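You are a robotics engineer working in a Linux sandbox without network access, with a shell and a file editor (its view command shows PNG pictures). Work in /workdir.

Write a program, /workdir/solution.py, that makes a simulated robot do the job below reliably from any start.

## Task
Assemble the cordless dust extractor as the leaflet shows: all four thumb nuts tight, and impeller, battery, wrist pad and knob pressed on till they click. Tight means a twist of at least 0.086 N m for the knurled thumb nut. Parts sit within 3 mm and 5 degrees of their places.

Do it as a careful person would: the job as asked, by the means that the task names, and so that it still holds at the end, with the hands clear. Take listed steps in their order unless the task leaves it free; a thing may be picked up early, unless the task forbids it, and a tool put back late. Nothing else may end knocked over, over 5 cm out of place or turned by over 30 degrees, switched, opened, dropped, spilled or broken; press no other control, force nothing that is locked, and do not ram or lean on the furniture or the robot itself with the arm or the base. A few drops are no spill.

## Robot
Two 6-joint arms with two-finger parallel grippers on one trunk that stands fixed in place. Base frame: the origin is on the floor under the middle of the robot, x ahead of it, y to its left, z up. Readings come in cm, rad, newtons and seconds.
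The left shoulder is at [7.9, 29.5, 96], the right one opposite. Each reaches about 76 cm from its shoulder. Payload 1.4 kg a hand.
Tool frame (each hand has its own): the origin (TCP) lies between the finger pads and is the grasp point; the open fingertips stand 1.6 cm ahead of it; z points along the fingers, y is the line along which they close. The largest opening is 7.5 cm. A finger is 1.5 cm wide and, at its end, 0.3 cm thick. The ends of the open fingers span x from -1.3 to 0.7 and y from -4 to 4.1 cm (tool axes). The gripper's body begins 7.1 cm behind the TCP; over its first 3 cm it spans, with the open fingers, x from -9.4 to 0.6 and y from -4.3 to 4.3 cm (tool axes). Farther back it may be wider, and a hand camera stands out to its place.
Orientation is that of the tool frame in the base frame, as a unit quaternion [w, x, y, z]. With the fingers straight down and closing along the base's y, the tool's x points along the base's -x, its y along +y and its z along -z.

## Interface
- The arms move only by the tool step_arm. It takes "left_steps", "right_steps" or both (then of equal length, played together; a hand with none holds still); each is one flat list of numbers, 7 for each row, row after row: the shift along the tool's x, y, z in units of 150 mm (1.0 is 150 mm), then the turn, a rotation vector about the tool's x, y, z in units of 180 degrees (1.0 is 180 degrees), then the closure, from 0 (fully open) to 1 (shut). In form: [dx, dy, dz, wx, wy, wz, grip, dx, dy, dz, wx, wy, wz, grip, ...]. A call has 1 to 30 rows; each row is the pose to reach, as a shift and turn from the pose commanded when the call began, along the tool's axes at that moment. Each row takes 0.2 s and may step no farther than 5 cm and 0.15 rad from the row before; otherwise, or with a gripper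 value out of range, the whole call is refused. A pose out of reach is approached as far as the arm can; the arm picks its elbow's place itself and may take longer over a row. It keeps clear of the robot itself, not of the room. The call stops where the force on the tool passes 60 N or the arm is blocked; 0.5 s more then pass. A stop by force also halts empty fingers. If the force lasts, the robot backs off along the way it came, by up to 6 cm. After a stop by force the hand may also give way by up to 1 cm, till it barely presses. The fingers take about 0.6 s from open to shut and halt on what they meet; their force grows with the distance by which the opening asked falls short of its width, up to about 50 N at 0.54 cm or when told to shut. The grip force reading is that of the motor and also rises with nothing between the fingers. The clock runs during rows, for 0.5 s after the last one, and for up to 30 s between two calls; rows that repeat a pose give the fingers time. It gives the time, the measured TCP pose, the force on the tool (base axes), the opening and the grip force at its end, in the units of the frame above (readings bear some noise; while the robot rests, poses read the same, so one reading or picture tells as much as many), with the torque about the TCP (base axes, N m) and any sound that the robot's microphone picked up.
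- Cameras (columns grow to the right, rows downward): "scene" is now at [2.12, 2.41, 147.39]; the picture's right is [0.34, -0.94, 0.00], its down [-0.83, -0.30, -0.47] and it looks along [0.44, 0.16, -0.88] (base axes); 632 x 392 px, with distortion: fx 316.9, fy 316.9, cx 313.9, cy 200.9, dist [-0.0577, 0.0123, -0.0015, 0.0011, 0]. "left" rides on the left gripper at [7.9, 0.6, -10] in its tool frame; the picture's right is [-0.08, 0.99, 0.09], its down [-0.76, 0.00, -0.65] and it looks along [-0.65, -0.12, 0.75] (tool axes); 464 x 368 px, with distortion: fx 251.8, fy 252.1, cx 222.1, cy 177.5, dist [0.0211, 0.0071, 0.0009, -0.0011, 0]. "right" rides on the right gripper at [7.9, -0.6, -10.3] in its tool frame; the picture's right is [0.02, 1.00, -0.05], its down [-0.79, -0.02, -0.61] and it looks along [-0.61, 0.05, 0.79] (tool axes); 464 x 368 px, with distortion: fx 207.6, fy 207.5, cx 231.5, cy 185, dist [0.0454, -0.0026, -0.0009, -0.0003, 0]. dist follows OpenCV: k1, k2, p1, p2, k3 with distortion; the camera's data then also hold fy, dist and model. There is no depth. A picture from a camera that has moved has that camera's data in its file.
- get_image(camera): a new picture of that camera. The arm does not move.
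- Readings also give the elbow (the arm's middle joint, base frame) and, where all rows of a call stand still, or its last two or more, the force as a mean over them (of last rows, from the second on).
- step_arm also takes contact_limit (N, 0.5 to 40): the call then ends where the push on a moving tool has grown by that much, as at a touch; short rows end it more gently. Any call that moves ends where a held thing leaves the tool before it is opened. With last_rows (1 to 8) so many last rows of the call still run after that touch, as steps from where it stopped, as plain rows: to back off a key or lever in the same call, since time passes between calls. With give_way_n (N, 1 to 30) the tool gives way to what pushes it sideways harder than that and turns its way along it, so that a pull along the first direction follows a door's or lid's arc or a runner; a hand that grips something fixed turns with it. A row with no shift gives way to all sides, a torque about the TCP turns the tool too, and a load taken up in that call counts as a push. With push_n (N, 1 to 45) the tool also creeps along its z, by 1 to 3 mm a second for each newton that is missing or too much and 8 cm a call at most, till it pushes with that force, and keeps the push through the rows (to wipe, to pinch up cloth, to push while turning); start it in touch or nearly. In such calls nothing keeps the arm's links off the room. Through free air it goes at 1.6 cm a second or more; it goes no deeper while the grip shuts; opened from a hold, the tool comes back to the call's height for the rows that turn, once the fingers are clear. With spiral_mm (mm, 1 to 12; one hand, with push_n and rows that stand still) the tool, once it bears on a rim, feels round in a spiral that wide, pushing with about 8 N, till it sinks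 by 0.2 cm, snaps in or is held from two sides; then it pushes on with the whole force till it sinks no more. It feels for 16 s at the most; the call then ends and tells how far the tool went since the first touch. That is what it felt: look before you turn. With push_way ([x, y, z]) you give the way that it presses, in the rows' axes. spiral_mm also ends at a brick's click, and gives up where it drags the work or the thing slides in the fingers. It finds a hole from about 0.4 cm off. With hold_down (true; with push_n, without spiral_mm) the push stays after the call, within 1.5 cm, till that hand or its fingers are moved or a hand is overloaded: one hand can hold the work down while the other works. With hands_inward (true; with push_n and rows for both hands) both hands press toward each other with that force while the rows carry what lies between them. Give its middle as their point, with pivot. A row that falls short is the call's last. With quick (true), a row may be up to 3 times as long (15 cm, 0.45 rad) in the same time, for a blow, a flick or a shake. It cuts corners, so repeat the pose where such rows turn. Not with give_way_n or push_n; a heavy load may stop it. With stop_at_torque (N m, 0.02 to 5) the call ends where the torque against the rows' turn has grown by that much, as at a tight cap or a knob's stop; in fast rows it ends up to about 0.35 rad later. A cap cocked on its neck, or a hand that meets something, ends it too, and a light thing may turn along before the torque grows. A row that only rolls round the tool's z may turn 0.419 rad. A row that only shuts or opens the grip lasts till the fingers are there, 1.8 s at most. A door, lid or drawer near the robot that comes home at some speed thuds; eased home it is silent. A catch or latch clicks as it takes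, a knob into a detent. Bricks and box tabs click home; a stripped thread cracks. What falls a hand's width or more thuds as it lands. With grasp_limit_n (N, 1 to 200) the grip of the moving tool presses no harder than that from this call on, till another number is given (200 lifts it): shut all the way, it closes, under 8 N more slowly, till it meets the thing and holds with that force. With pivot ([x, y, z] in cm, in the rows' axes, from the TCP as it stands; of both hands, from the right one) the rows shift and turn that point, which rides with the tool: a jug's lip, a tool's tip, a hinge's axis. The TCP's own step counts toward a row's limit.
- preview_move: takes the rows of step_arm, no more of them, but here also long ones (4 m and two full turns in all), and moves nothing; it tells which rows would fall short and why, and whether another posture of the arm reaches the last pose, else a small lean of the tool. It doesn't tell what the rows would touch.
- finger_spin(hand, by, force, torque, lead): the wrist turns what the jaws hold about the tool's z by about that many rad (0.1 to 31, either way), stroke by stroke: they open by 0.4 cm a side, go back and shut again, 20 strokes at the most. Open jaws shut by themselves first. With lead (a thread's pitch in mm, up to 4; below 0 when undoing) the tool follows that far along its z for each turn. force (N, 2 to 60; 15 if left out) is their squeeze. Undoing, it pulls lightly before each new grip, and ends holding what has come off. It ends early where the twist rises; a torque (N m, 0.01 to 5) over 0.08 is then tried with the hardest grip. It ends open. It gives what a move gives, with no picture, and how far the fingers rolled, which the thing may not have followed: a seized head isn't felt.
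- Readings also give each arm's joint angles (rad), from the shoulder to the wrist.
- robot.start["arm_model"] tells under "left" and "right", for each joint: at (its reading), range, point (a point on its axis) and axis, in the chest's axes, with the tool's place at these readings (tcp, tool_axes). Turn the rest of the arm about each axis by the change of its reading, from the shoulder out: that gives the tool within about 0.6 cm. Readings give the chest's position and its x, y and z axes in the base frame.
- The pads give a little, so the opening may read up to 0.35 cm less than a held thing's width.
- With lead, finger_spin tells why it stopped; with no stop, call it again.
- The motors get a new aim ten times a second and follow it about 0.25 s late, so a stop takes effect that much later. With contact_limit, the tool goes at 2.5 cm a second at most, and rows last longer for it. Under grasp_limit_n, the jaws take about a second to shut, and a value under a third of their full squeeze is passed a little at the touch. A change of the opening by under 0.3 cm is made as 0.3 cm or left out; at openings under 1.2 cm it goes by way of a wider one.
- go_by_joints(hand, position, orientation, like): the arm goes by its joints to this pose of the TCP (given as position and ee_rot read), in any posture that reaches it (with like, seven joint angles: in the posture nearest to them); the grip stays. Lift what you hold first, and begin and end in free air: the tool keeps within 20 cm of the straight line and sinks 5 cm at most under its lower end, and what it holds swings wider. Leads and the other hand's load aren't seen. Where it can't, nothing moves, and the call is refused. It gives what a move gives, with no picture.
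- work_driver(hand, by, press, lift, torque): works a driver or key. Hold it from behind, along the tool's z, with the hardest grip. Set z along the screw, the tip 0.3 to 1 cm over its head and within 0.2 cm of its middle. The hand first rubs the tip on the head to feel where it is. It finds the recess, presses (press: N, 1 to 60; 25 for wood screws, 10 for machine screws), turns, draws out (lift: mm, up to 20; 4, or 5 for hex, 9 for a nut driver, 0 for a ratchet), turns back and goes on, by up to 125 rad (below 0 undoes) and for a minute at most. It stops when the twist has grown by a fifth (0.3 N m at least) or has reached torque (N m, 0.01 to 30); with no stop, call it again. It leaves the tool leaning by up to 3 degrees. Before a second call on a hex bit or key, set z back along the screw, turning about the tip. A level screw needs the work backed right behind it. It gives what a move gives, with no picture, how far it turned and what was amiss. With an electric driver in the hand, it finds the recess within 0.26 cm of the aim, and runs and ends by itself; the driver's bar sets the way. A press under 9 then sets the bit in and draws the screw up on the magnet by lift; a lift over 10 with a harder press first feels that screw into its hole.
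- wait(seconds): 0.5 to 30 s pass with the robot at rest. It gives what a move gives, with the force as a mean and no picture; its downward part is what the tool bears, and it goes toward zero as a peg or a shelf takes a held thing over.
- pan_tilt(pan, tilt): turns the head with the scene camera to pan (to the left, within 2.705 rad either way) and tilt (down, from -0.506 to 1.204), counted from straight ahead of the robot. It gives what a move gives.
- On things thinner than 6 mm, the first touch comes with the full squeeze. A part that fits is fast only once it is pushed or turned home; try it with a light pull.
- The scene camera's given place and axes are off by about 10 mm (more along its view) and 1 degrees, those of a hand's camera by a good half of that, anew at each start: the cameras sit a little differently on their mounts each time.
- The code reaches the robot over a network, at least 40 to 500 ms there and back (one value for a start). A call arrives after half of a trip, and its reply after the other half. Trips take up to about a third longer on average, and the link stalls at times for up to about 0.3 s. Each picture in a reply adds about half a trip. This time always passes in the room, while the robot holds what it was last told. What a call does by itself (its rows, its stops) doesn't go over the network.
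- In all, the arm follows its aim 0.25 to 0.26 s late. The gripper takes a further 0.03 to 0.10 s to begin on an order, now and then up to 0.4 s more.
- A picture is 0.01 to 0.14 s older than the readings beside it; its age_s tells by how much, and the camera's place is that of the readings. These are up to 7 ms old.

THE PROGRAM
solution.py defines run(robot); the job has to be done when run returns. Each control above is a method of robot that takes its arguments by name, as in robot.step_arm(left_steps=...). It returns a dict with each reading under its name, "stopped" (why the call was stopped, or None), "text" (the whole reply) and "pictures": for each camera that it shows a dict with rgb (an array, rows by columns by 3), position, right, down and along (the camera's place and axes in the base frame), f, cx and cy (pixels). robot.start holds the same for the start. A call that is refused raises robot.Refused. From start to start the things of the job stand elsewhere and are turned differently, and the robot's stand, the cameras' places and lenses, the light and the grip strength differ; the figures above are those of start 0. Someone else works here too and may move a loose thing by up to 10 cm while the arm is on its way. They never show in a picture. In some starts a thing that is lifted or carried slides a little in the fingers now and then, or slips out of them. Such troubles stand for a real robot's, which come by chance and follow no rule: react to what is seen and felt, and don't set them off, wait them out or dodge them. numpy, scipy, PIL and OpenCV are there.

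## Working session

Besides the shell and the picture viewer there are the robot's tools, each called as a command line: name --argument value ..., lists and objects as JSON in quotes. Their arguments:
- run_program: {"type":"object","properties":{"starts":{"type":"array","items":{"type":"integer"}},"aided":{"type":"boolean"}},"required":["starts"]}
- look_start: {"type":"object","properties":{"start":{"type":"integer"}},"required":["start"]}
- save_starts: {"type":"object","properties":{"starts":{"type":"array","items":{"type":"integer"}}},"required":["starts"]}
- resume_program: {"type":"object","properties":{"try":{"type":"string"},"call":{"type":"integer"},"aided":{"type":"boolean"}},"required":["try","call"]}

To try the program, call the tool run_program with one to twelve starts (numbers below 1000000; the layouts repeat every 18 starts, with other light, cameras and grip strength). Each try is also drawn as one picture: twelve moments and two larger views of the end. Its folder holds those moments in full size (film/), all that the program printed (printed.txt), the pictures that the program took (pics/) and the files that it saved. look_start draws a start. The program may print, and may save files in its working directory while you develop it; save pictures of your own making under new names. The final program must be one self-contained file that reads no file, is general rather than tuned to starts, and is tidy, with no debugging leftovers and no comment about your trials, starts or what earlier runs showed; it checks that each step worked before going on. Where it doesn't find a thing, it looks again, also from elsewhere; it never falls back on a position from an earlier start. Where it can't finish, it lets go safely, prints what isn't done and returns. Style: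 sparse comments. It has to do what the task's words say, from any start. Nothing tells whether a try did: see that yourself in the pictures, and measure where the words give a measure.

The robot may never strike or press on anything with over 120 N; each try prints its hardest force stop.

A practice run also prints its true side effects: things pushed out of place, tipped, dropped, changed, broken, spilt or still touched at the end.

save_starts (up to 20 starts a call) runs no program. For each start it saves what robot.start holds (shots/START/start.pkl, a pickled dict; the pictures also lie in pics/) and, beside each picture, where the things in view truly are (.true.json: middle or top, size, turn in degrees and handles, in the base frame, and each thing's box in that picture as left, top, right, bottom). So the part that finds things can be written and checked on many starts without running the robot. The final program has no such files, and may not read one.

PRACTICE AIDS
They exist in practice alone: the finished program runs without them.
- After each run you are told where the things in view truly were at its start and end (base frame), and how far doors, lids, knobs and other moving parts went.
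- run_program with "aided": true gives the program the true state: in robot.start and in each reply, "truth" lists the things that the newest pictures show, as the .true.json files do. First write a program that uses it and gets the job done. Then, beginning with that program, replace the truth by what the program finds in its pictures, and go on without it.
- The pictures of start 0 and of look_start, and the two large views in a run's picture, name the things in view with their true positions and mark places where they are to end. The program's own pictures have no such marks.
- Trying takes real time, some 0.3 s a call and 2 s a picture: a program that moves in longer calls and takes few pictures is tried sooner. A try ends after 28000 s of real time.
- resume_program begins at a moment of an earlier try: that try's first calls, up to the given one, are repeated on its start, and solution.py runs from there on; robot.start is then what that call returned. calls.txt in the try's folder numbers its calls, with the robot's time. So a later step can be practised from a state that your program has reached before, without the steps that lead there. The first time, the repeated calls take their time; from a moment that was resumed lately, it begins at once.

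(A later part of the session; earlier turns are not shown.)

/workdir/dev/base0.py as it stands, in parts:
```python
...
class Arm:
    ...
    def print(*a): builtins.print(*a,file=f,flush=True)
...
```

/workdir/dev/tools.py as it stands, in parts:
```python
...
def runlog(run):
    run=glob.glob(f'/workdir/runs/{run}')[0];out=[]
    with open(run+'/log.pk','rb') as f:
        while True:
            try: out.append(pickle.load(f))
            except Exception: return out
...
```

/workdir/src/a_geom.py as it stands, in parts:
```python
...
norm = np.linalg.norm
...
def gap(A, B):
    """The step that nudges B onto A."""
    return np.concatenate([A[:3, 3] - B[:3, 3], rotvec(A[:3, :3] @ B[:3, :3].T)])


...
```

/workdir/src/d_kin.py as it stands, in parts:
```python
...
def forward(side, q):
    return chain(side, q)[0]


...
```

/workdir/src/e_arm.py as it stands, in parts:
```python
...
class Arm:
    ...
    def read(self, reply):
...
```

View /workdir/runs/023_start37/film.png

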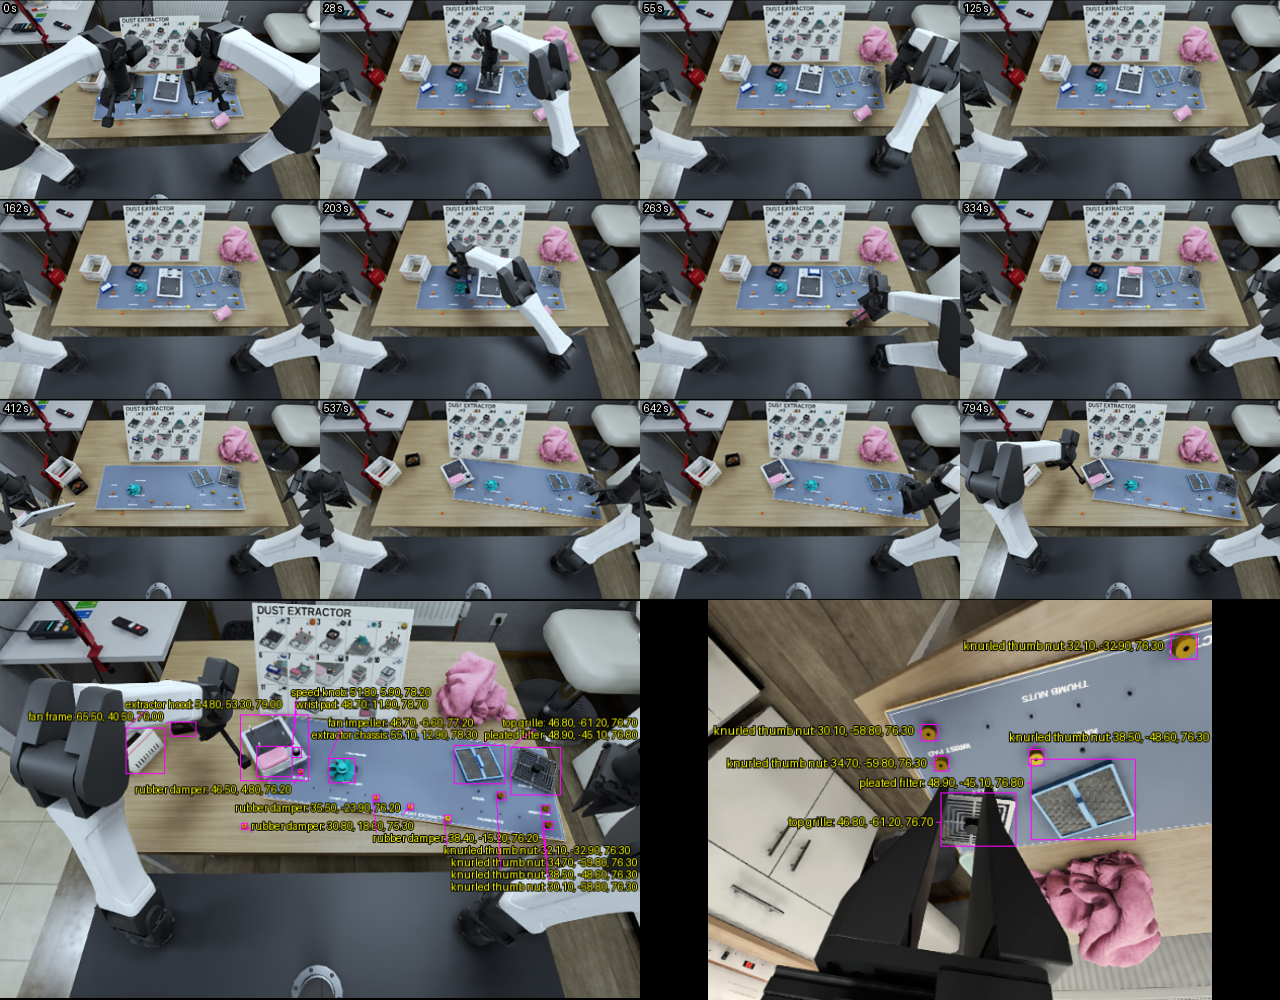

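```bash
cd /workdir && for s in 36 39 45 46 52; do echo "== $s"; awk '/STEP 12/{p=1} /STEP 13/{p=0} p' runs/023_start$s/out.txt | grep -E "PECK|press|!!|CONFIRM|TIPS" | sed 's/  */ /g' | cut -c1-170; done; echo; W=200 dev/lg 023_start40 300 380 . | grep -v trim | head -40
```

```text
== 36
 288.5 PECK 0 height -0.01 [-1.6 -0.2 -0.1 mm | -0.2 0.5 -0.1] 
 292.3 press 6 0.14 [-0.3, -0.6, 12.7] 
 294.2 press 12 0.0 [-1.1, -0.3, 17.6] 
 296.0 press 18 -0.21 [-1.0, -1.1, 22.4] 
 297.9 press 24 -0.69 [1.2, 1.9, 27.0] ['']
 300.3 press 30 -0.95 [-1.5, -1.4, 32.1] ['']
 302.6 !! right None {'heard': 'snap'}
 302.6 press 36 -1.14 [-1.0, 0.9, 36.2] ['']
 310.2 CONFIRM 52 knob (0.97, 78, 0.01, 0.0) 
== 39
 411.2 PECK 0 height 0.18 [-0.3 -0.8 1.8 mm | -0.3 0.1 0.1] 
 414.2 press 6 0.38 [-8.8, 3.5, 10.6] 
 415.8 press 12 0.32 [-1.0, 1.2, 17.3] 
 417.4 press 18 0.21 [-4.4, 2.1, 22.5] 
 419.0 press 24 -0.5 [-3.7, 1.7, 26.9] ['']
 420.8 press 30 -0.63 [-6.6, 3.0, 32.6] ['']
 422.6 !! left None {'heard': 'snap'}
 422.6 press 36 -0.82 [-3.6, 1.1, 37.8] ['']
 429.6 CONFIRM 74 knob (0.97, 78, 0.01, 0.1) 
== 45
 346.7 PECK 0 height 0.11 [-1.2 -0.2 1.1 mm | -0.0 0.4 0.3] TRUE(0.5 0.8 1.0 mm y82 t0)
 350.1 press 6 0.33 [0.5, -0.2, 15.0] 
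 351.9 press 12 0.29 [-0.4, -0.6, 17.7] 
 353.6 press 18 0.04 [0.5, -1.5, 22.9] 
 355.4 press 24 -0.39 [-0.7, -0.9, 27.2] ['TRUE(-0.5 0.7 0.0 mm y81 t1)']
 357.5 press 30 -0.43 [-0.1, -0.9, 32.1] ['TRUE(-0.5 0.7 0.0 mm y81 t1)']
 359.6 !! right None {'heard': 'snap'}
 359.6 press 36 -0.6 [-0.6, -0.7, 36.8] ['TRUE(0.5 0.8 0.0 mm y81 t1)']
 366.3 CONFIRM 66 knob (1.0, 80, 0.01, 0.1) TRUE(0.5 0.8 0.0 mm y81 t0)
== 46
 285.4 !! right None {'heard': 'snap'}
 285.4 PECK 0 height 0.02 [-1.0 -1.0 0.2 mm | -0.1 -0.0 0.2] 
 288.4 CONFIRM 52 knob (0.78, 62, 0.01, 0.1) 
== 52
 368.3 !! left None {'heard': 'snap'}
 368.3 PECK 0 height -0.14 [-0.8 0.6 -1.4 mm | 0.2 0.2 0.0] 
 371.6 CONFIRM 62 knob (1.0, 80, 0.01, 0.1) 

 303.7 base 50 0.99 348 [0.8 0.3 0.4 | 0 -0.1 -0.0]
 303.7 CONFIRM 50 wrist pad (0.96, 156, 0.02, 0.3) TRUE(-0.9 0.6 0 y0 t0)
 303.7 CHECKPOINT s12 call 170
 303.7 STEP 12 knob real 482
 303.7 plan 14.16 2.2
 303.7 PICK knob right (19.72 -16.13 72.66 | 0.1 0 y0.4) pitch 15.06 0.0
 303.7 travel right (20.02 -16.13 77.31 | -14.9 -0.1 y0.2) short 0 ends 1.56 2.35
 329.7 loose 51 knob (0.1, 6, '[10.5 -10.2 3.8 | 0 0.0 0.0]')
 329.7 TROUBLE the knob is not where it was
 334.4 travel right (25.91 -47.94 97.65 | 4.7 -3.2 y-34.4) short 0 ends 1.86 12.93
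 337.8 stock chassis 1.0 435 [-1.4 0.7 0.2 | -0.1 -0.1 -0.0]
 337.8 stock impeller 0.97 151 [0.0 0.5 0.1 | 0 0 -0.7]
 337.8 stock fan frame 0.94 317 [-0.1 0.1 0.2 | 0 0 -0.0]
 337.8 stock hood 0.9 385 [0.0 0.1 -0.1 | 0 0 -0.1]
 337.8 stock filter 0.9 336 [0.1 0.2 -0.2 | -0.1 0.1 0.0]
 337.8 stock grille 0.93 349 [0.1 0.1 0 | 0 -0.2 0.1]
 337.8 SEEK knob [ 19.72 -16.13 74.16]
 340.6 travel right (20.41 -16.16 85.56 | -28.6 -0.2 y0.3) short 0 ends 12.74 2.77
 344.2 travel right (22.71 -21.58 85.56 | -19.6 9.2 y-142.5) short 0 ends 2.7 4.63
 348.5 small knob 0.55 0.96 (19.80 -16.35 72.66 | 0 0 y-0.3) True
 348.5 plan 19.15 2.23
 348.5 PICK knob right (19.80 -16.35 72.66 | 0 0 y-0.3) pitch 22.96 3.0
 348.5 travel right (19.74 -16.62 77.75 | -11.5 19.2 y-89.7) short 0 ends 4.42 1.23
 374.8 loose 55 knob (0.17, 13, '[3.1 3.2 1.3 | 0 0 0.0]')
 374.8 TROUBLE the knob is not where it was
 379.5 travel right (25.91 -47.94 97.65 | 4.7 -3.2 y-34.4) short 0 ends 0.86 12.93
```

```bash
cd /workdir && grep -c '!! look' runs/023_*/out.txt; awk '/STEP 12/{p=1} /STEP 13/{p=0} p' runs/022_start36/out.txt | grep -E "PECK|press|!!|CONFIRM|TIPS|PICK" | sed 's/  */ /g' | cut -c1-150 | head -24; for s in 36 37 39 40 45 46 52; do echo "== $s"; awk '/STEP 10/{p=1} /STEP 12/{p=0} p' runs/023_start$s/out.txt | grep -E "press|!!|STEP|TIPS" | awk '{printf "%s%s ", $2=="press"?"p":$2, $2=="!!"?$6:$3}'; echo; done
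```

```text
runs/023_start36/out.txt:0
runs/023_start37/out.txt:0
runs/023_start39/out.txt:0
runs/023_start40/out.txt:0
runs/023_start45/out.txt:0
runs/023_start46/out.txt:0
runs/023_start48/out.txt:0
runs/023_start52/out.txt:0
 326.1 PICK knob right (47.68 -7.71 76.01 | -0.0 0.0 y0.8) pitch 25.0 0.0
 372.5 PECK [0. 0.] height 0.81 [-0.6 -0.1 8.1 mm | -0.0 -0.1 -0.0] 
 379.1 PECK [0. 0.] height 0.74 [-0.4 -1.2 7.4 mm | -0.1 0.0 -0.0] 
 391.6 PECK [0.1 0. ] height -0.02 [-0.4 0.7 -0.2 mm | 0.3 0.1 -0.0] 
 395.3 press 6 0.11 [-1.4, -1.0, 12.4]
 397.2 press 12 0.01 [-1.8, -1.1, 16.6]
 399.0 press 18 -0.2 [0.4, -0.3, 21.6]
 400.9 press 24 -0.66 [-0.8, 0.0, 26.5]
 402.7 press 30 -0.92 [-0.2, 0.4, 31.2]
 404.6 press 36 -1.07 [-1.2, 0.3, 36.4]
 425.9 press 10 0.27 [0.0, -0.5, 15.6]
 427.8 press 17 0.07 [-2.9, -2.4, 22.4]
 429.7 press 24 -0.65 [-1.1, -2.1, 27.8]
 431.5 press 31 -0.77 [-1.4, -1.3, 32.1]
 433.3 press 38 -0.95 [-0.1, 0.2, 38.0]
 435.2 press 45 -1.05 [0.4, 2.0, 44.2]
 437.0 press 52 -1.21 [-1.4, 0.2, 49.8]
 444.0 CONFIRM 68 knob (0.97, 78, 0.07, 0.0) 
 473.7 press 10 0.38 [-4.1, -2.9, 13.1]
 475.7 press 17 0.17 [0.1, -0.6, 18.4]
 477.5 press 24 -0.11 [-0.5, -1.3, 24.8]
 479.4 press 31 -0.71 [0.3, -0.1, 30.4]
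 481.2 press 38 -0.82 [2.1, 0.2, 38.0]
 483.1 press 45 -0.99 [0.7, -0.7, 43.3]
== 36
STEP10 p6 p12 !!'snap'} p18 STEP11 p6 p12 p18 p24 !!'snap'} p30 
== 37
STEP10 p6 p12 p18 p24 !!'snap'} p30 STEP11 !!'snap'} p6 
== 39
STEP10 p6 p12 p18 !!'snap'} p24 STEP11 p6 p12 p18 p24 p30 p36 TIPSright p10 p17 p24 !!'snap'} p31 
== 40
STEP10 p6 p12 p18 !!'snap'} p24 STEP11 !!'snap'} p6 
== 45
STEP10 p6 p12 p18 p24 !!'snap'} p30 STEP11 p6 p12 p18 p24 p30 !!'snap'} p36 
== 46
STEP10 p6 p12 p18 p24 !!'snap'} p30 STEP11 p6 p12 p18 p24 p30 !!'snap'} p36 
== 52
STEP10 p6 p12 p18 p24 !!'snap'} p30 STEP11 p6 p12 !!'snap'} p18 
```

```bash
cd /workdir && for s in 40 45 52 46; do echo "== $s"; awk '/STEP 11/{p=1} /STEP 12/{p=0} p' runs/023_start$s/out.txt | grep -E "PECK|slide|!!" | sed 's/  */ /g; s/ mm//g' | cut -c1-130; done
```

```text
== 40
 210.9 PECK 0 height 1.13 [0.2 0.7 11.3 | -0.1 -0.1 0.1] TRUE(1.1 0.7 11.0 y0 t0)
 222.0 slide [4.7 -0.0 9.3 | -5.3 1.8 0.1] [0.2 0.2 0. ]
 224.3 slide [-5.2 -4.8 4.8 | -5.3 3.4 -0.4] [0.2 0.2 0. ]
 228.3 slide [-5.2 -4.8 0.6 | -0.5 0.8 -0.5] [0.2 0.2 0. ]
 230.6 PECK 1 height 1.02 [-3.3 -2.4 10.2 | -0.1 0.4 -0.3] TRUE(-2.9 -3.4 11.0 y0 t0)
 253.8 slide [-0.8 -3.7 9.2 | 3.9 -3.0 -0.1] [-0.2 -0.2 0. ]
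 255.9 slide [4.1 4.2 4.8 | 5.0 -3.2 0.3] [-0.2 -0.2 0. ]
 259.7 slide [4.4 5.1 1.4 | 0.9 -0.5 0.3] [-0.2 -0.2 0. ]
 262.0 PECK 2 height 1.13 [3.0 4.3 11.3 | 0.7 -0.1 0.2] TRUE(4.0 4.7 11.0 y0 t1)
 275.2 PECK 3 height 1.09 [0.4 0.0 10.9 | -0.1 0.1 0.0] TRUE(1.1 -0.3 11.0 y0 t0)
 288.7 slide [-3.1 3.0 0.7 | -4.2 -2.6 0.1] [-0.2 0.2 0. ]
 290.5 slide [1.2 -0.9 -2.8 | -4.2 -2.5 0.1] [-0.2 0.2 0. ]
 293.8 slide [0.7 -0.5 -7.2 | -0.2 0.0 0.2] [-0.2 0.2 0. ]
 295.3 PECK 4 height 0.16 [-0.2 0.7 1.6 | 0.3 0.0 0.1] TRUE(0.1 0.6 1.0 y0 t0)
 298.7 !! right None {'heard': 'snap'}
== 45
 211.0 PECK 0 height 1.45 [-6.7 2.2 14.5 | 1.2 1.4 0.1] TRUE(-6.8 1.0 10.0 y-180 t6)
 222.7 slide [-0.4 4.1 9.3 | -4.2 3.4 0.3] [0.2 0.2 0. ]
 224.8 slide [-4.7 -3.1 3.4 | -4.5 3.2 0.5] [0.2 0.2 0. ]
 228.6 slide [-4.0 -5.0 1.1 | -0.7 0.5 0.6] [0.2 0.2 0. ]
 230.9 PECK 1 height 1.08 [-2.4 -3.2 10.8 | -0.4 0.4 0.4] TRUE(-4.5 -3.9 11.0 y-180 t0)
 241.3 slide [-4.6 -0.6 8.3 | 5.1 -2.2 0.2] [-0.2 -0.2 0. ]
 243.4 slide [3.8 4.2 4.5 | 4.9 -2.9 -0.2] [-0.2 -0.2 0. ]
 247.2 slide [3.3 4.7 0.9 | 0.7 -0.3 -0.2] [-0.2 -0.2 0. ]
 249.3 PECK 2 height 1.16 [2.5 2.8 11.6 | 0.5 -0.2 -0.0] TRUE(2.1 2.6 11.0 y179 t1)
 257.9 PECK 3 height 1.17 [-0.9 1.4 11.7 | 0.2 0.3 -0.0] TRUE(-1.8 1.3 11.0 y179 t0)
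 266.7 slide [-5.0 4.1 8.0 | -3.8 -1.9 0.2] [-0.2 0.2 0. ]
 268.9 slide [-3.5 2.3 7.0 | -3.9 -2.1 0.3] [-0.2 0.2 0. ]
 272.0 slide [3.7 -3.8 1.0 | -0.7 -0.7 -0.2] [-0.2 0.2 0. ]
 274.2 PECK 4 height 1.1 [2.8 -1.9 11.0 | -0.2 -0.5 -0.2] TRUE(1.5 -2.5 11.0 y179 t0)
 282.6 slide [1.9 1.8 1.1 | -4.8 2.6 0.0] [0.2 0.2 0. ]
 284.2 slide [-1.5 -2.3 -2.8 | -4.4 2.9 0.4] [0.2 0.2 0. ]
 287.8 slide [-1.3 -1.9 -5.8 | -0.4 0.2 0.4] [0.2 0.2 0. ]
 289.4 PECK 5 height 0.19 [1.1 -0.3 1.9 | -0.1 -0.1 -0.3] TRUE(0.3 0.0 1.0 y-180 t0)
 302.3 !! right None {'heard': 'snap'}
== 52
 210.8 PECK 0 height 1.18 [-0.2 -0.5 11.8 | -0.3 -0.2 -0.3] TRUE(2.4 -0.2 11.0 y0 t1)
 227.4 slide [3.2 -0.7 9.4 | -5.1 2.2 -0.5] [0.2 0.2 0. ]
 229.6 slide [-8.1 -6.4 4.9 | -4.9 3.1 -0.9] [0.2 0.2 0. ]
 233.4 slide [-9.1 -6.3 1.4 | -0.6 1.0 -1.1] [0.2 0.2 0. ]
 236.0 PECK 1 height 1.09 [-7.7 -4.6 10.9 | -0.5 0.8 -0.9] TRUE(-4.2 -3.4 11.0 y0 t0)
 270.1 slide [-1.7 -2.0 4.5 | 4.5 -2.9 -0.1] [-0.2 -0.2 0. ]
 271.9 slide [5.7 5.3 5.3 | 4.6 -3.0 0.6] [-0.2 -0.2 0. ]
 275.5 slide [5.7 6.4 2.0 | 0.7 -0.6 0.8] [-0.2 -0.2 0. ]
 278.1 PECK 2 height 0.99 [4.1 4.9 9.9 | 0.4 -0.4 0.6] TRUE(3.0 3.9 11.0 y0 t0)
 290.7 PECK 3 height 1.27 [7.8 0.1 12.7 | 0.1 -2.4 0.8] TRUE(5.7 -2.8 10.0 y0 t6)
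 305.8 slide [-2.8 2.1 0.6 | -4.6 -2.6 0.6] [-0.2 0.2 0. ]
 307.6 slide [0.1 -1.2 -4.3 | -5.1 -2.6 0.2] [-0.2 0.2 0. ]
 311.4 slide [-0.5 -0.9 -8.2 | -0.4 0.1 -0.1] [-0.2 0.2 0. ]
 312.7 PECK 4 height 0.14 [-0.9 -0.3 1.4 | -0.1 0.3 -0.1] TRUE(0.3 0.6 1.0 y-1 t0)
 320.0 !! right None {'heard': 'snap'}
== 46
 195.2 PECK 0 height 1.07 [-0.4 0.5 10.7 | 0.0 0.0 -0.4] TRUE(-2.3 1.7 11.0 y-1 t0)
 205.3 slide [3.4 -0.9 8.5 | -5.3 2.1 -0.1] [0.2 0.2 0. ]
 207.3 slide [-6.5 -4.7 3.7 | -4.8 2.9 -0.2] [0.2 0.2 0. ]
 210.9 slide [-6.9 -3.9 0.5 | -0.6 0.9 -0.8] [0.2 0.2 0. ]
 213.2 PECK 1 height 1.06 [4.7 3.1 10.6 | 0.5 -0.7 -0.6] TRUE(3.8 3.2 11.0 y-1 t0)
 225.7 slide [-2.6 -1.4 0.2 | 4.6 -2.6 0.1] [-0.2 -0.2 0. ]
 227.1 slide [1.2 2.5 -3.4 | 4.6 -2.7 0.3] [-0.2 -0.2 0. ]
 230.5 slide [0.8 2.5 -7.9 | 0.2 -0.1 0.2] [-0.2 -0.2 0. ]
 232.2 PECK 2 height 0.09 [1.2 -0.7 0.9 | -0.3 -0.3 -0.1] TRUE(-0.4 0.5 1.0 y-1 t1)
 243.6 !! right None {'heard': 'snap'}
```

```bash
cd /workdir && sed -n 1,40p dev/tools.py && cat > /tmp/blk.py <<'E'
exec(open('/workdir/dev/tools.py').read())
import glob
rows=[]
for d in sorted(glob.glob('/workdir/runs/0[12]*_start*')):
    try: L=runlog(d.split('/')[-1])
    except Exception as e: continue
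    for e in L:
        if e['kind']!='reply' or 'aim' not in e: continue
        side=1 if e['hand']=='left' else -1
        g=gap(forward(side,e['aim']),forward(side,e['motor']))
        st=e['r'].get('stopped')
        if (st and 'blocked' in st) or norm(g[:3])>12.5:
            rows.append((round(norm(g[:3]),1),round(norm(g[3:]),2),np.round(e['aim']-e['motor'],2),e['r'][e['hand']+'_wrist_force'],(st or '')[:17],d[-11:],int(e['clock'])))
for r in sorted(rows,key=lambda r:r[0]): print(*r)
E
python3 /tmp/blk.py | cut -c1-140
```

```text
import glob,pickle,json,sys,os,time
for f in sorted(glob.glob('/workdir/src/[a-y]_*.py')): exec(compile(open(f).read(),f,'exec'))
exec(open('/workdir/dev/sheet.py').read())
np.set_printoptions(suppress=True,linewidth=200,precision=3)
def load(p): return pickle.load(open(p,'rb'))
def draw(view,items=(),fits=(),s=3,box=None,others=(),text='',gamma=1.,flip=True):
    H,W=view.rgb.shape[:2]
    x0,y0,x1,y1=box if box is not None else (0,0,W,H)
    M=np.array([[s,0,-s*x0+(s-1)/2],[0,s,-s*y0+(s-1)/2]],float)
    im=cv2.warpAffine(view.rgb[:,:,::-1],M,(int((x1-x0)*s),int((y1-y0)*s)),flags=cv2.INTER_CUBIC)
    im=(255*(np.clip(im,0,255)/255)**gamma).astype(np.uint8)
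    def dot(p,c):
        q=(M@np.r_[p,1])*16
        if abs(q).max()<1e6: cv2.circle(im,(int(q[0]),int(q[1])),14,c,-1,cv2.LINE_AA,4)
    for k,(shape,T) in enumerate(items):
        p,n,_=outline(view,shape,T,others)
        for a in view.project(apply(T,p)): dot(a,[(0,255,255),(255,0,255),(255,255,0)][k%3])
    for f in fits:
        if not hasattr(f,'points'): continue
        for a,m,t in zip(view.project(apply(f.T,f.points)),f.miss,f.trust): dot(a,(0,255,0) if abs(m)<.9 and t>.2 else (0,0,255))
    if flip: im=im[::-1,::-1].copy()
    cv2.putText(im,text,(3,14),0,.5,(0,0,0),3,cv2.LINE_AA);cv2.putText(im,text,(3,14),0,.5,(0,255,255),1,cv2.LINE_AA)
    return im
def around(view,P,r):
    c=view.project(P).round().astype(int); return (c[0]-r,c[1]-r,c[0]+r,c[1]+r)
def rectify(view,T,z,hx,hy,s=40,grid=True,gamma=1.):
    xs=np.arange(-hx,hx,1/s);ys=-np.arange(-hy,hy,1/s)
    X,Y=np.meshgrid(xs,ys);im=view.sample(view.project(apply(T,np.dstack([X,Y,X*0+z]))))
    im=(255*(np.clip(im[:,:,::-1],0,255)/255)**gamma).astype(np.uint8).copy()
    if grid:
        for x in range(-int(hx),int(hx)+1):
            for y in range(-int(hy),int(hy)+1): cv2.circle(im,(int(round((x+hx)*s)),int(round((hy-y)*s))),2 if x%5==0 and y%5==0 else 1,(0,0,255),-1)
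    return im
def tpose(t): return pose(rot_z(t['yaw']*DEG),[*t['centre'][:2],t['foot_top_z'][0]])
def true_things(s):
    seen={}
    for f in glob.glob(f'/workdir/shots/{s}/pics/*.true.json'):
        for t in json.load(open(f))['things']: seen[(t['name'],tuple(t['centre']))]=t
    return list(seen.values())
def true_of(s,name): return [t for t in true_things(s) if name in t['name']]
0.6 0.1 [ 0.03 -0.03  0.04 -0.05  0.02 -0.06] [-2.5, 1.2, 0.2] stopped in row 19 022_start48 101
12.6 0.29 [ 0.01  0.19  0.07  0.04  0.01 -0.01] [2.0, -1.5, 26.8]  /015_start6 86
12.7 0.25 [-0.01  0.21  0.09 -0.07 -0.1   0.02] [-1.7, 0.1, 33.5]  /019_start3 2398
12.8 0.26 [-0.    0.23  0.11 -0.07 -0.03 -0.01] [-0.8, 1.4, 40.9]  018_start11 2619
12.8 0.33 [ 0.    0.18  0.07  0.08 -0.01  0.  ] [1.5, 0.5, 26.0]  /019_start3 2530
12.8 0.31 [-0.    0.17  0.08  0.05  0.11 -0.02] [-3.7, 1.7, 26.9]  023_start39 419
13.0 0.25 [ 0.    0.22  0.09 -0.07  0.   -0.01] [0.1, -0.7, 38.1]  010_start11 178
13.0 0.24 [ 0.    0.22  0.09 -0.06 -0.01  0.02] [2.6, 0.8, 36.3]  /018_start6 3649
13.0 0.36 [ 0.    0.17  0.09 -0.02  0.27  0.01] [0.3, -0.1, 30.4]  022_start36 479
13.0 0.35 [ 0.    0.19  0.1  -0.05 -0.25  0.  ] [0.2, 1.5, 37.1]  022_start44 317
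13.0 0.36 [-0.    0.16  0.09  0.08  0.12  0.01] [0.7, 0.5, 26.5]  023_start46 147
13.1 0.32 [ 0.    0.19  0.09  0.04  0.05 -0.01] [-1.5, -2.4, 29.6]  022_start36 316
13.1 0.35 [ 0.01  0.16  0.07  0.11  0.11 -0.01] [-1.8, -0.6, 21.2]  022_start43 183
13.2 0.33 [-0.    0.16  0.08  0.08 -0.13  0.01] [3.4, 3.5, 21.7]  022_start39 312
13.3 0.35 [ 0.    0.18  0.07  0.09 -0.01 -0.  ] [2.2, 0.2, 25.6]  /019_start3 2616
13.3 0.36 [-0.    0.15  0.07  0.12  0.11  0.01] [-2.2, -1.3, 21.9]  022_start46 410
13.3 0.36 [-0.    0.17  0.1   0.08  0.06  0.01] [-2.7, -1.7, 26.1]  023_start39 322
13.4 0.35 [-0.    0.17  0.09  0.06  0.13 -0.01] [-1.2, -0.5, 27.4]  023_start37 245
13.6 0.34 [ 0.01  0.4  -0.31  0.25 -0.   -0.  ] [-1.7, -0.8, -3.4]  /015_start6 94
13.6 0.36 [-0.01  0.18  0.09  0.09  0.03 -0.01] [-0.6, 1.7, 27.3]  /019_start3 2482
13.6 0.33 [-0.01  0.19  0.08  0.06 -0.01 -0.  ] [3.0, 3.6, 29.2]  /019_start3 2573
13.6 0.38 [-0.    0.18  0.1   0.08  0.12 -0.01] [-0.2, 0.4, 31.2]  022_start36 402
13.6 0.37 [0.   0.18 0.09 0.1  0.05 0.01] [0.8, -0.1, 26.3]  022_start39 256
13.8 0.3 [-0.    0.21  0.11 -0.02 -0.03  0.02] [0.5, -0.7, 37.6]  /010_start9 208
13.8 0.38 [-0.    0.15  0.08  0.16  0.02 -0.01] [-5.1, 2.9, 25.5]  022_start39 410
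13.8 0.37 [-0.01  0.2   0.11  0.05  0.11 -0.01] [-1.1, 0.6, 37.5]  022_start50 729
13.9 0.39 [-0.01  0.14  0.1   0.12  0.14  0.  ] [-5.2, 2.2, 21.2]  019_start16 2460
13.9 0.39 [-0.    0.18  0.11  0.07  0.15  0.01] [-1.4, -1.3, 32.1]  022_start36 431
13.9 0.27 [-0.02  0.22  0.09 -0.2  -0.25  0.01] [-0.9, -0.6, 38.1]  022_start36 576
13.9 0.44 [-0.    0.17  0.11  0.15  0.07  0.01] [-0.6, -0.7, 36.8]  023_start45 359
13.9 0.39 [0.01 0.15 0.08 0.07 0.24 0.01] [4.0, -0.8, 23.2]  023_start52 165
14.0 0.38 [0.   0.18 0.09 0.11 0.03 0.  ] [0.3, 1.1, 26.3]  /019_start3 2463
14.0 0.37 [ 0.    0.18  0.11  0.06  0.13 -0.01] [-0.3, -0.8, 32.2]  022_start41 170
14.0 0.4 [-0.    0.17  0.11  0.09  0.12  0.  ] [-1.5, -1.4, 32.1]  023_start36 300
14.2 0.38 [-0.    0.18  0.09  0.09  0.12 -0.  ] [-3.5, 1.9, 29.1]  022_start39 347
14.2 0.39 [-0.01  0.2   0.12  0.07  0.04  0.  ] [-0.4, 0.6, 37.5]  023_start45 302
14.3 0.33 [ 0.    0.32 -0.13  0.15 -0.   -0.  ] [5.2, -3.1, 3.2]  /015_start6 92
14.3 0.39 [0.   0.15 0.08 0.15 0.11 0.  ] [-5.0, -0.6, 22.6]  023_start52 320
14.4 0.37 [0.   0.18 0.09 0.09 0.13 0.01] [2.6, 0.3, 25.2]  022_start43 366
14.4 0.37 [0.   0.2  0.1  0.07 0.04 0.01] [3.1, 0.2, 32.5]  023_start36 247
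14.4 0.37 [-0.01  0.18  0.09  0.08  0.13 -0.  ] [-3.3, -0.8, 26.9]  023_start46 240
14.6 0.41 [0.01 0.15 0.09 0.1  0.24 0.01] [2.7, 0.4, 22.3]  022_start52 156
14.6 0.41 [-0.01  0.15  0.08  0.13  0.18  0.01] [-1.3, 0.1, 22.7]  022_start52 805
14.7 0.28 [ 0.    0.25  0.1  -0.07  0.   -0.01] [1.3, 1.2, 43.3]  010_start11 180
14.7 0.3 [-0.    0.26  0.12 -0.09 -0.04 -0.01] [-2.4, 3.7, 48.0]  018_start11 2620
14.7 0.39 [0.01 0.18 0.08 0.04 0.24 0.  ] [1.0, 3.5, 28.7]  022_start39 378
14.8 0.47 [ 0.01  0.15  0.09  0.21  0.11 -0.  ] [-2.0, -2.4, 29.5]  022_start36 525
14.8 0.41 [-0.    0.17  0.09  0.13  0.11 -0.01] [1.2, 0.0, 26.4]  022_start39 201
14.8 0.39 [0.   0.17 0.08 0.12 0.11 0.  ] [-2.2, 1.4, 23.7]  023_start37 393
14.8 0.38 [0.01 0.18 0.1  0.08 0.14 0.  ] [0.8, 1.0, 27.4]  023_start39 182
14.9 0.41 [-0.01  0.15  0.09  0.16  0.08  0.01] [0.6, 1.4, 21.4]  022_start42 269
15.1 0.42 [-0.    0.18  0.11  0.1   0.15  0.  ] [0.8, 0.3, 31.2]  023_start46 149
15.2 0.37 [ 0.    0.22  0.11  0.04  0.06 -0.01] [2.2, 1.1, 35.6]  022_start36 318
15.2 0.45 [-0.02  0.17  0.1   0.16  0.13 -0.  ] [0.6, 3.5, 25.3]  023_start39 298
15.3 0.37 [-0.    0.2   0.1   0.05  0.13 -0.03] [-6.6, 3.0, 32.6]  023_start39 420
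15.4 0.4 [ 0.    0.21  0.1   0.09 -0.01  0.  ] [3.1, 2.1, 30.1]  /019_start3 2532
15.5 0.34 [-0.    0.24  0.12 -0.02 -0.03  0.02] [-0.9, -2.0, 40.6]  /010_start9 209
15.5 0.28 [ 0.    0.25  0.11 -0.07 -0.01  0.02] [-4.0, 1.9, 41.7]  /018_start6 3651
15.5 0.41 [-0.    0.2   0.1   0.08  0.16 -0.02] [-1.3, -0.4, 31.0]  023_start37 247
15.6 0.44 [-0.    0.2   0.11 -0.03  0.34  0.01] [2.1, 0.2, 38.0]  022_start36 481
15.6 0.43 [ 0.    0.18  0.1   0.13  0.13 -0.  ] [0.2, 0.4, 26.6]  022_start43 184
15.8 0.42 [ 0.    0.21  0.1   0.11 -0.01 -0.  ] [-2.0, -1.6, 32.5]  /019_start3 2618
15.8 0.44 [-0.    0.21  0.12  0.09  0.14 -0.01] [-1.2, 0.3, 36.4]  022_start36 404
15.9 0.43 [-0.    0.2   0.11  0.11  0.06  0.01] [2.3, 0.5, 30.2]  022_start39 258
16.0 0.42 [-0.    0.19  0.09  0.1  -0.17  0.01] [0.1, 0.3, 27.3]  022_start39 314
16.0 0.44 [-0.    0.17  0.09  0.15  0.15  0.  ] [-1.3, -0.8, 26.4]  022_start46 412
16.1 0.32 [-0.02  0.25  0.1  -0.24 -0.29  0.  ] [-1.6, -0.5, 42.8]  022_start36 578
16.1 0.46 [-0.    0.2   0.12  0.11  0.14  0.  ] [-1.0, 0.9, 36.2]  023_start36 302
16.2 0.44 [-0.    0.21  0.12  0.11  0.08  0.01] [0.6, 1.2, 32.0]  023_start39 324
16.4 0.39 [ 0.01  0.24  0.11  0.05  0.01 -0.01] [2.5, -2.0, 5.8] stopped in row 3  /015_start6 88
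16.4 0.47 [-0.    0.22  0.13  0.09  0.19  0.01] [-0.1, 0.2, 38.0]  022_start36 433
16.8 0.47 [0.   0.18 0.1  0.09 0.29 0.01] [4.3, -0.4, 26.8]  023_start52 167
17.1 0.49 [-0.    0.2   0.11  0.16  0.15 -0.  ] [3.2, 1.2, 30.5]  022_start39 203
17.1 0.44 [-0.01  0.21  0.11  0.09  0.16 -0.01] [0.1, 0.5, 32.0]  023_start46 241
17.2 0.46 [ 0.    0.22  0.11  0.11  0.15 -0.01] [-6.6, 2.7, 35.4]  022_start39 348
17.3 0.49 [0.   0.18 0.11 0.12 0.28 0.01] [2.6, -1.0, 25.6]  022_start52 157
17.4 0.5 [ 0.    0.19  0.1   0.21  0.04 -0.01] [-3.9, 2.1, 29.4]  022_start39 411
17.6 0.52 [-0.02  0.19  0.12  0.19  0.15 -0.  ] [4.2, 5.6, 29.4]  023_start39 300
17.7 0.5 [-0.01  0.17  0.11  0.16  0.24  0.01] [1.3, -1.1, 27.3]  022_start52 806
17.7 0.47 [ 0.    0.19  0.11  0.15  0.14 -0.  ] [-2.5, 2.1, 28.0]  023_start37 395
17.8 0.48 [0.01 0.22 0.1  0.04 0.3  0.01] [-6.5, 4.3, 35.3]  022_start39 379
17.8 0.44 [-0.    0.24  0.11  0.07  0.15 -0.03] [-3.6, 1.1, 37.8]  023_start39 422
18.0 0.33 [ 0.    0.29  0.12 -0.09 -0.01  0.02] [-4.7, 2.9, 45.7]  /018_start6 3652
18.1 0.51 [-0.    0.24  0.12 -0.03  0.4   0.01] [0.7, -0.7, 43.3]  022_start36 483
18.2 0.58 [ 0.    0.19  0.11  0.27  0.14 -0.  ] [-2.1, -2.6, 34.2]  022_start36 527
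18.3 0.5 [-0.    0.24  0.13  0.13  0.07  0.01] [3.5, 1.5, 35.1]  022_start39 259
18.4 0.36 [-0.02  0.28  0.13 -0.29 -0.34  0.  ] [-8.5, 7.1, 49.2]  022_start36 580
18.9 0.55 [-0.    0.25  0.15  0.1   0.22  0.01] [0.4, 2.0, 44.2]  022_start36 435
19.0 0.5 [-0.    0.22  0.12  0.12 -0.21  0.01] [-3.8, -1.8, 31.3]  022_start39 315
19.0 0.53 [-0.    0.21  0.12  0.17  0.19  0.  ] [0.9, 0.2, 31.1]  022_start46 414
19.8 0.51 [-0.01  0.24  0.13  0.11  0.18 -0.01] [-5.2, -2.4, 37.6]  023_start46 243
19.9 0.21 [ 0.46 -0.32  0.54 -0.2   0.13  0.66] [0.7, 0.1, 0.0] stopped in row 4  022_start44 443
20.5 0.59 [-0.    0.27  0.14 -0.04  0.46  0.01] [3.2, 0.8, 50.2]  022_start36 484
20.9 0.56 [ 0.    0.23  0.13  0.18  0.17 -0.  ] [0.1, -0.4, 32.5]  023_start37 398
21.0 0.6 [-0.01  0.21  0.13  0.19  0.29  0.01] [2.2, -2.3, 31.3]  022_start52 808
21.1 0.57 [0.01 0.27 0.12 0.06 0.36 0.01] [-5.9, 4.2, 41.4]  022_start39 381
21.4 0.63 [-0.    0.29  0.17  0.12  0.26  0.  ] [-1.4, 0.2, 49.8]  022_start36 437
21.8 0.6 [ 0.    0.28  0.13  0.16  0.2  -0.01] [-0.9, 0.5, 6.0] stopped in row 5  022_start39 350
22.1 0.63 [-0.    0.24  0.14  0.2   0.23  0.  ] [1.0, 0.9, 37.0]  022_start46 415
22.3 0.72 [ 0.01  0.24  0.14  0.33  0.16 -0.  ] [-0.6, -1.1, 3.8] stopped in row 5  022_start36 529
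25.2 1.57 [ 0.48 -0.23  0.62 -0.2  -0.35 -1.06] [-0.8, 0.4, -0.4] stopped in row 5  023_start52 550
25.4 0.71 [0.01 0.33 0.13 0.09 0.45 0.02] [-0.7, 1.3, 4.1] stopped in row 5  022_start39 383
25.7 0.75 [-0.01  0.28  0.13  0.25  0.34 -0.  ] [-2.0, -0.1, 2.6] stopped in row 5  022_start52 810
25.7 0.71 [ 0.    0.31  0.12  0.25  0.21 -0.01] [-7.4, 3.7, 1.8] stopped in row 5  023_start37 400
33.6 0.66 [ 0.79 -0.15  0.54 -0.42  0.11  0.11] [0.8, 0.0, -0.2] stopped in row 5  023_start52 391
```

```bash
cd /workdir && W=170 dev/lg 023_start52 371 600 . | grep -vE "trim|stock" | cut -c1-140 | head -90; ls runs/023_start52/film
```

```text
 371.6 base 62 0.74 268 [0.2 -0.4 0.7 | 0 -0.5 -0.4]
 371.6 CONFIRM 62 knob (1.0, 80, 0.01, 0.1) 
 371.6 CHECKPOINT s13 call 201
 371.6 STEP 13 hood real 651
 371.6 plan 3.29 1.62
 371.6 PICK hood left (54.77 36.73 77.09 | 1.2 5.7 y31.3) pitch 16.5 0.0
 371.6 travel left (49.54 40.88 88.44 | 15.6 4.8 y2.1) short 0 ends 0.85 1.85
 380.0 loose 63 hood (0.93, 381, '[-2.6 0.8 -2.1 | 1.1 0.7 0.3]')
 380.0 rest 15.63 [1.7 0 -2.2 | -4.6 1.9 -0.0]
 380.0 line_up [7.5 0.9 0 | 2.2 -3.4 0.0] height 3.1 elbow 1.4
 382.5 loose 64 hood (0.91, 351, '[1.3 -0.5 0.2 | 0.4 0.1 0.3]')
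 382.5 rest 13.46 [1.8 0 -2.0 | -4.2 2.0 -0.0]
 382.5 line_up [0.7 -2.2 0 | 0.4 0.5 0.2] height 0.72 elbow 1.47
 385.0 dipped [-0.7 2.3 0.3 | -0.3 -0.5 -0.2]
 387.2 gripped 0.27 45.2 [0.2 0 0.1 | 0 0 0.0]
 388.8 travel left (42.32 9.14 93.48 | 20.1 -2.7 y-8.8) short 0 ends 1.94 1.96
 391.3 !! left stopped in row 5 (left hand): the held thing left the tool; the commanded pose is now the measured one {}
 391.3 TROUBLE stopped in row 5 (left hand): the held thing left the tool; the commanded pose is now the measured one
 395.1 travel left (25.91 47.94 97.65 | 4.7 3.2 y34.4) short 0 ends 27.37 11.36
 397.7 SEEK hood [48.98 40.78 77.69]
 397.7 large 66 hood ((0.83), 377, '(45.42 44.20 76.23 | -0.1 0.3 y20.6)')
 397.7 plan 3.25 1.67
 397.7 PICK hood left (45.42 44.20 76.23 | -0.1 0.3 y20.6) pitch 20.01 0.0
 403.8 travel left (43.05 49.39 87.81 | 18.4 6.6 y19.0) short 0 ends 11.4 1.64
 406.2 loose 67 hood (0.95, 304, '[-3.2 -1.2 -0.6 | 0.5 0.7 0.4]')
 406.2 rest 0.24 [0.2 0 -0.2 | 0.3 0.5 0.0]
 406.2 line_up [5.2 1.6 0 | 2.6 -3.6 0.5] height 3.02 elbow 1.66
 408.7 loose 68 hood (0.9, 264, '[0.9 0.6 0.2 | 0.1 -0.1 -0.1]')
 408.7 rest 0.21 [0.1 0 0 | 0.4 0.4 0.0]
 408.7 line_up [0.6 0.3 0 | 0.3 -0.2 -0.0] height 0.96 elbow 1.73
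 411.2 dipped [-0.1 -0.1 1.7 | -0.2 0 0.0]
 413.4 gripped 0.23 59.1 [0.0 0 0.0 | 0 0.0 0.0]
 415.0 travel left (44.82 8.89 93.57 | 19.4 -2.2 y-7.1) short 0 ends 1.98 1.96
 420.3 held 69 hood 0.85 207 [0.2 0.3 0.3 | -0.1 0.1 -0.2]
 420.3 base 69 0.84 119 [0.4 1.8 0.8 | 0 0 -0.3]
 420.3 line_up [17.7 -9.1 0 | -4.2 -6.8 -0.7] height 5.31 elbow 1.35
 424.4 held 70 hood 0.96 233 [-0.1 -0.1 0.2 | 0 0.0 0.1]
 424.4 base 70 0.92 81 [-0.6 -0.9 0.6 | 0 0 0.5]
 424.4 line_up [-0.8 -1.2 0 | -0.1 -0.2 0.7] height 0.54 elbow 1.51
 432.0 held 71 hood 0.95 230 [0 0 0 | 0 0.0 0.0]
 432.0 base 71 0.77 69 [3.9 -0.5 -0.1 | 0 0.0 -0.0]
 432.0 line_up [3.5 -0.6 0 | 0.2 -0.2 -0.1] height 0.49 elbow 1.52
 443.2 held 72 hood 0.95 232 [0.1 0.1 0 | 0 0 0.1]
 443.2 base 72 0.76 68 [0.6 0.1 -0.1 | 0 0.0 0.0]
 443.2 line_up [2.9 -0.7 0 | 0.1 0 -0.1] height 0.49 elbow 1.52
 454.5 held 73 hood 0.94 228 [0.0 0 0.0 | 0 0.0 0.0]
 454.5 base 73 0.89 82 [7.0 -0.7 -0.1 | 0 0 0.0]
 454.5 line_up [9.9 -1.4 0 | 0.1 0 -0.1] height 0.49 elbow 1.52
 470.4 held 74 hood 0.94 228 [0.0 -0.2 -0.1 | 0.1 0 -0.0]
 470.4 base 74 0.86 60 [1.0 1.3 0 | 0 0 0.2]
 470.4 line_up [9.4 -1.4 0 | -0.4 -1.2 0.7] height 0.53 elbow 1.46
 475.7 held 75 hood 0.94 228 [0.1 -0.1 -0.1 | 0.1 0 0.0]
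 475.7 base 75 0.83 78 [-5.3 0.2 -0.1 | 0 0 -0.2]
 475.7 line_up [3.2 -3.1 0 | -0.4 -0.9 0.3] height 0.17 elbow 1.47
 491.7 held 76 hood 0.9 219 [0.1 0.2 0.1 | -0.2 0 0.0]
 491.7 base 76 0.75 64 [-1.7 -0.7 0.1 | 0 0.0 0.0]
 491.7 line_up [2.9 -4.4 0 | -0.4 -0.5 0.1] height 0.54 elbow 1.5
 502.9 held 77 hood 0.93 227 [0.1 0 0 | 0.1 0 0.1]
 502.9 base 77 0.81 71 [-5.1 1.0 -0.1 | 0 0 0.1]
 502.9 line_up [-2.2 -0.9 0 | -0.1 -0.4 0.4] height 0.6 elbow 1.5
 514.8 TROUBLE the hand does not come to rest over its aim
 518.0 travel left (25.91 47.94 97.65 | 4.7 3.2 y34.4) short 0 ends 2.08 7.61
 522.9 SET DOWN hood (56.88 30.56 77.09 | 0 0 y-6.2)
 526.0 travel left (57.07 36.21 88.91 | 19.6 -2.3 y-7.4) short 0 ends 7.63 2.71
 535.9 plan 3.52 1.78
 535.9 PICK hood left (56.59 30.61 77.41 | 0.5 0 y-6.2) pitch 19.5 0.0
 535.9 travel left (53.17 25.31 89.04 | 19.0 -2.1 y-6.5) short 0 ends 1.31 1.64
 539.5 loose 79 hood (0.98, 316, '[-0.1 0.9 -3.9 | 0.3 -0.1 0.4]')
 539.5 rest 0.24 [0.5 -0.1 -0.5 | 0.2 0.3 -0.1]
 539.5 line_up [6.7 0 0.0 | -0.1 -4.1 0.5] height 3.23 elbow 1.28
 542.0 loose 80 hood (0.91, 300, '[1.0 -0.4 0.6 | 0 -0.1 -0.0]')
 542.0 rest 0.06 [-0.1 0 0.1 | 0.2 0.2 -0.0]
 542.0 line_up [-0.4 -0.2 0 | 0.2 -0.2 -0.2] height 1.0 elbow 1.35
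 544.3 dipped [1.1 0.2 1.5 | -0.3 -0.3 0.2]
 546.4 gripped 0.23 59.3 [0.2 0 0.2 | 0 0 -0.0]
 548.0 travel left (39.32 6.71 93.56 | -2.1 -19.8 y-96.9) short 0 ends 1.73 1.96
 550.5 !! left stopped in row 5 (left hand): the held thing left the tool; the commanded pose is now the measured one {}
 550.5 TROUBLE stopped in row 5 (left hand): the held thing left the tool; the commanded pose is now the measured one
 554.3 travel left (25.91 47.94 97.65 | 4.7 3.2 y34.4) short 0 ends 18.02 11.36
 557.9 SEEK hood [53.15 25.3 77.69]
 557.9 large 82 hood ((0.51), 215, '(57.47 26.12 77.16 | 0.6 0.8 y16.0)')
 563.7 travel left (49.05 29.51 89.09 | 6.3 -7.7 y-50.7) short 0 ends 11.38 9.87
 567.5 travel left (48.95 21.21 89.09 | 7.7 6.3 y39.3) short 0 ends 9.96 8.91
 572.0 large 83 hood ((0.93), 14, '(61.90 2.56 77.10 | 0.1 0 y6.0)')
 572.0 large 84 hood ((0.37), 106, '(56.85 25.79 77.17 | 0.3 0.6 y4.8)')
 572.0 travel left (53.37 23.19 89.09 | 5.3 -8.4 y-57.7) short 0 ends 8.99 8.3
 578.0 travel left (52.26 14.96 89.09 | 8.4 5.3 y32.3) short 0 ends 8.5 7.8
 582.4 large 85 hood ((0.34), 19, '(49.76 -23.92 77.09 | 0 0.0 y88.9)')
 582.4 large 86 hood ((0.3), 78, '(56.48 22.04 77.26 | 0.2 -0.1 y35.2)')
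 582.4 travel left (40.90 22.39 89.09 | 4.5 -8.9 y-63.4) short 0 ends 8.18 8.68
00_0s.png
01_28s.png
02_66s.png
03_102s.png
04_132s.png
05_191s.png
06_238s.png
07_334s.png
08_399s.png
09_470s.png
10_561s.png
11_600s.png
```

View /workdir/runs/023_start52/film.png

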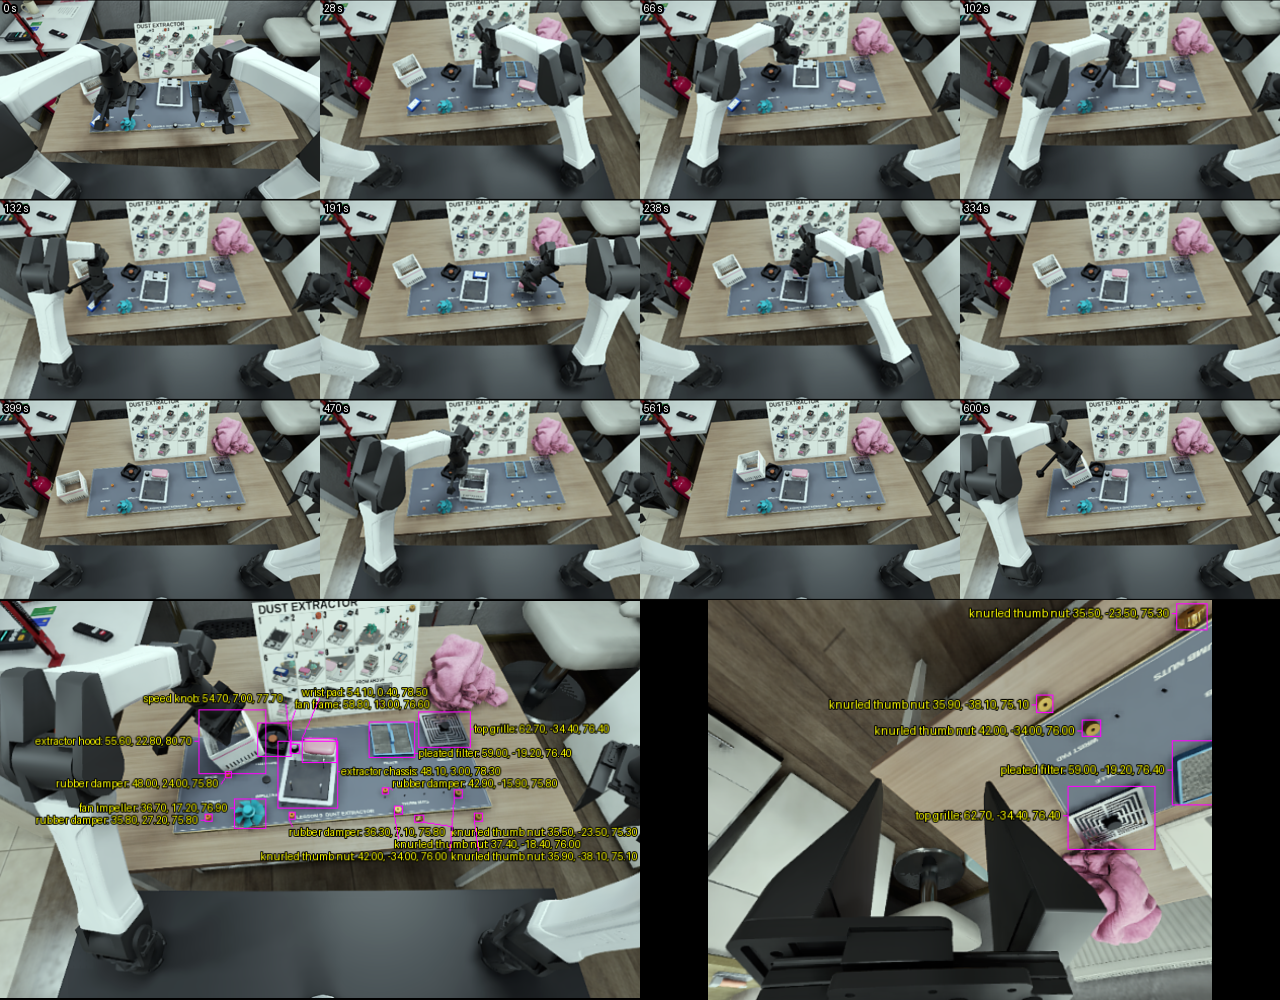

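```bash
cd /workdir && cat dev/multi; dev/multi 023 52:69,70,71,73,75,77 size=430 cols=3; python3 - <<'E'
exec(open('/workdir/dev/tools.py').read())
for e in runlog('023_start52'):
    if e['kind']=='view' and e['n'] in (62,69,70,71,73,75,77,78):
        print(e['n'],[(t['name'][-7:],t['centre'],t['yaw']) for t in e['truth'] if 'chassis' in t['name'] or 'hood' in t['name']])
E
```

```text
#!/usr/bin/env python3
# multi RUN start:n,n start:n [size=] [r=] [cols=]
import sys; A=sys.argv[1:]; exec(open('/workdir/dev/tools.py').read())
o=dict(size=330,r=0,cols=4); ims=[]
for a in A[1:]:
    if '=' in a: o[a.split('=')[0]]=int(a.split('=')[1])
for a in A[1:]:
    if ':' not in a: continue
    s,ns=a.split(':'); L=runlog(f'{A[0]}_*start{s}')
    for n in map(int,ns.split(',')):
        v=[mkview(d) for d in L if d['kind']=='view' and d['n']==n][0]; F=[type('F',(),d) for d in L if d['kind']=='fit' and d['n']==n]; r=o['r']
        if r: ims.append(draw(v,fits=F,s=o['size']/2/r,box=around(v,apply(v.tool,(0,0,2)),r),text=f'{s}:{n} {v.tag}',gamma=.75))
        else: ims.append(draw(v,fits=F,s=o['size']/v.size[0],text=f'{s}:{n} {v.tag}',gamma=.75,flip=hasattr(v,'tool')))
sheet(ims,o['cols'],'/workdir/v/a.png')
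62 [('chassis', [48.1, 3.0, 78.3], 84.0), ('or hood', [55.9, 37.0, 79.3], -149.0)]
69 [('chassis', [48.1, 3.0, 78.3], 84.0), ('or hood', [45.4, 3.3, 86.6], 174.0)]
70 [('chassis', [48.1, 3.0, 78.3], 84.0), ('or hood', [45.8, 3.3, 81.8], 173.0)]
71 [('chassis', [48.1, 3.0, 78.3], 84.0), ('or hood', [45.8, 3.2, 81.8], 174.0)]
73 [('chassis', [48.1, 3.0, 78.3], 84.0), ('or hood', [45.9, 3.2, 81.8], 174.0)]
75 [('chassis', [48.1, 3.0, 78.3], 84.0), ('or hood', [46.0, 3.5, 81.5], 174.0)]
77 [('chassis', [48.1, 3.0, 78.3], 84.0), ('or hood', [46.0, 3.3, 81.9], 174.0)]
78 [('chassis', [48.1, 3.0, 78.3], 84.0), ('or hood', [29.4, 43.1, 91.3], -146.0)]
```

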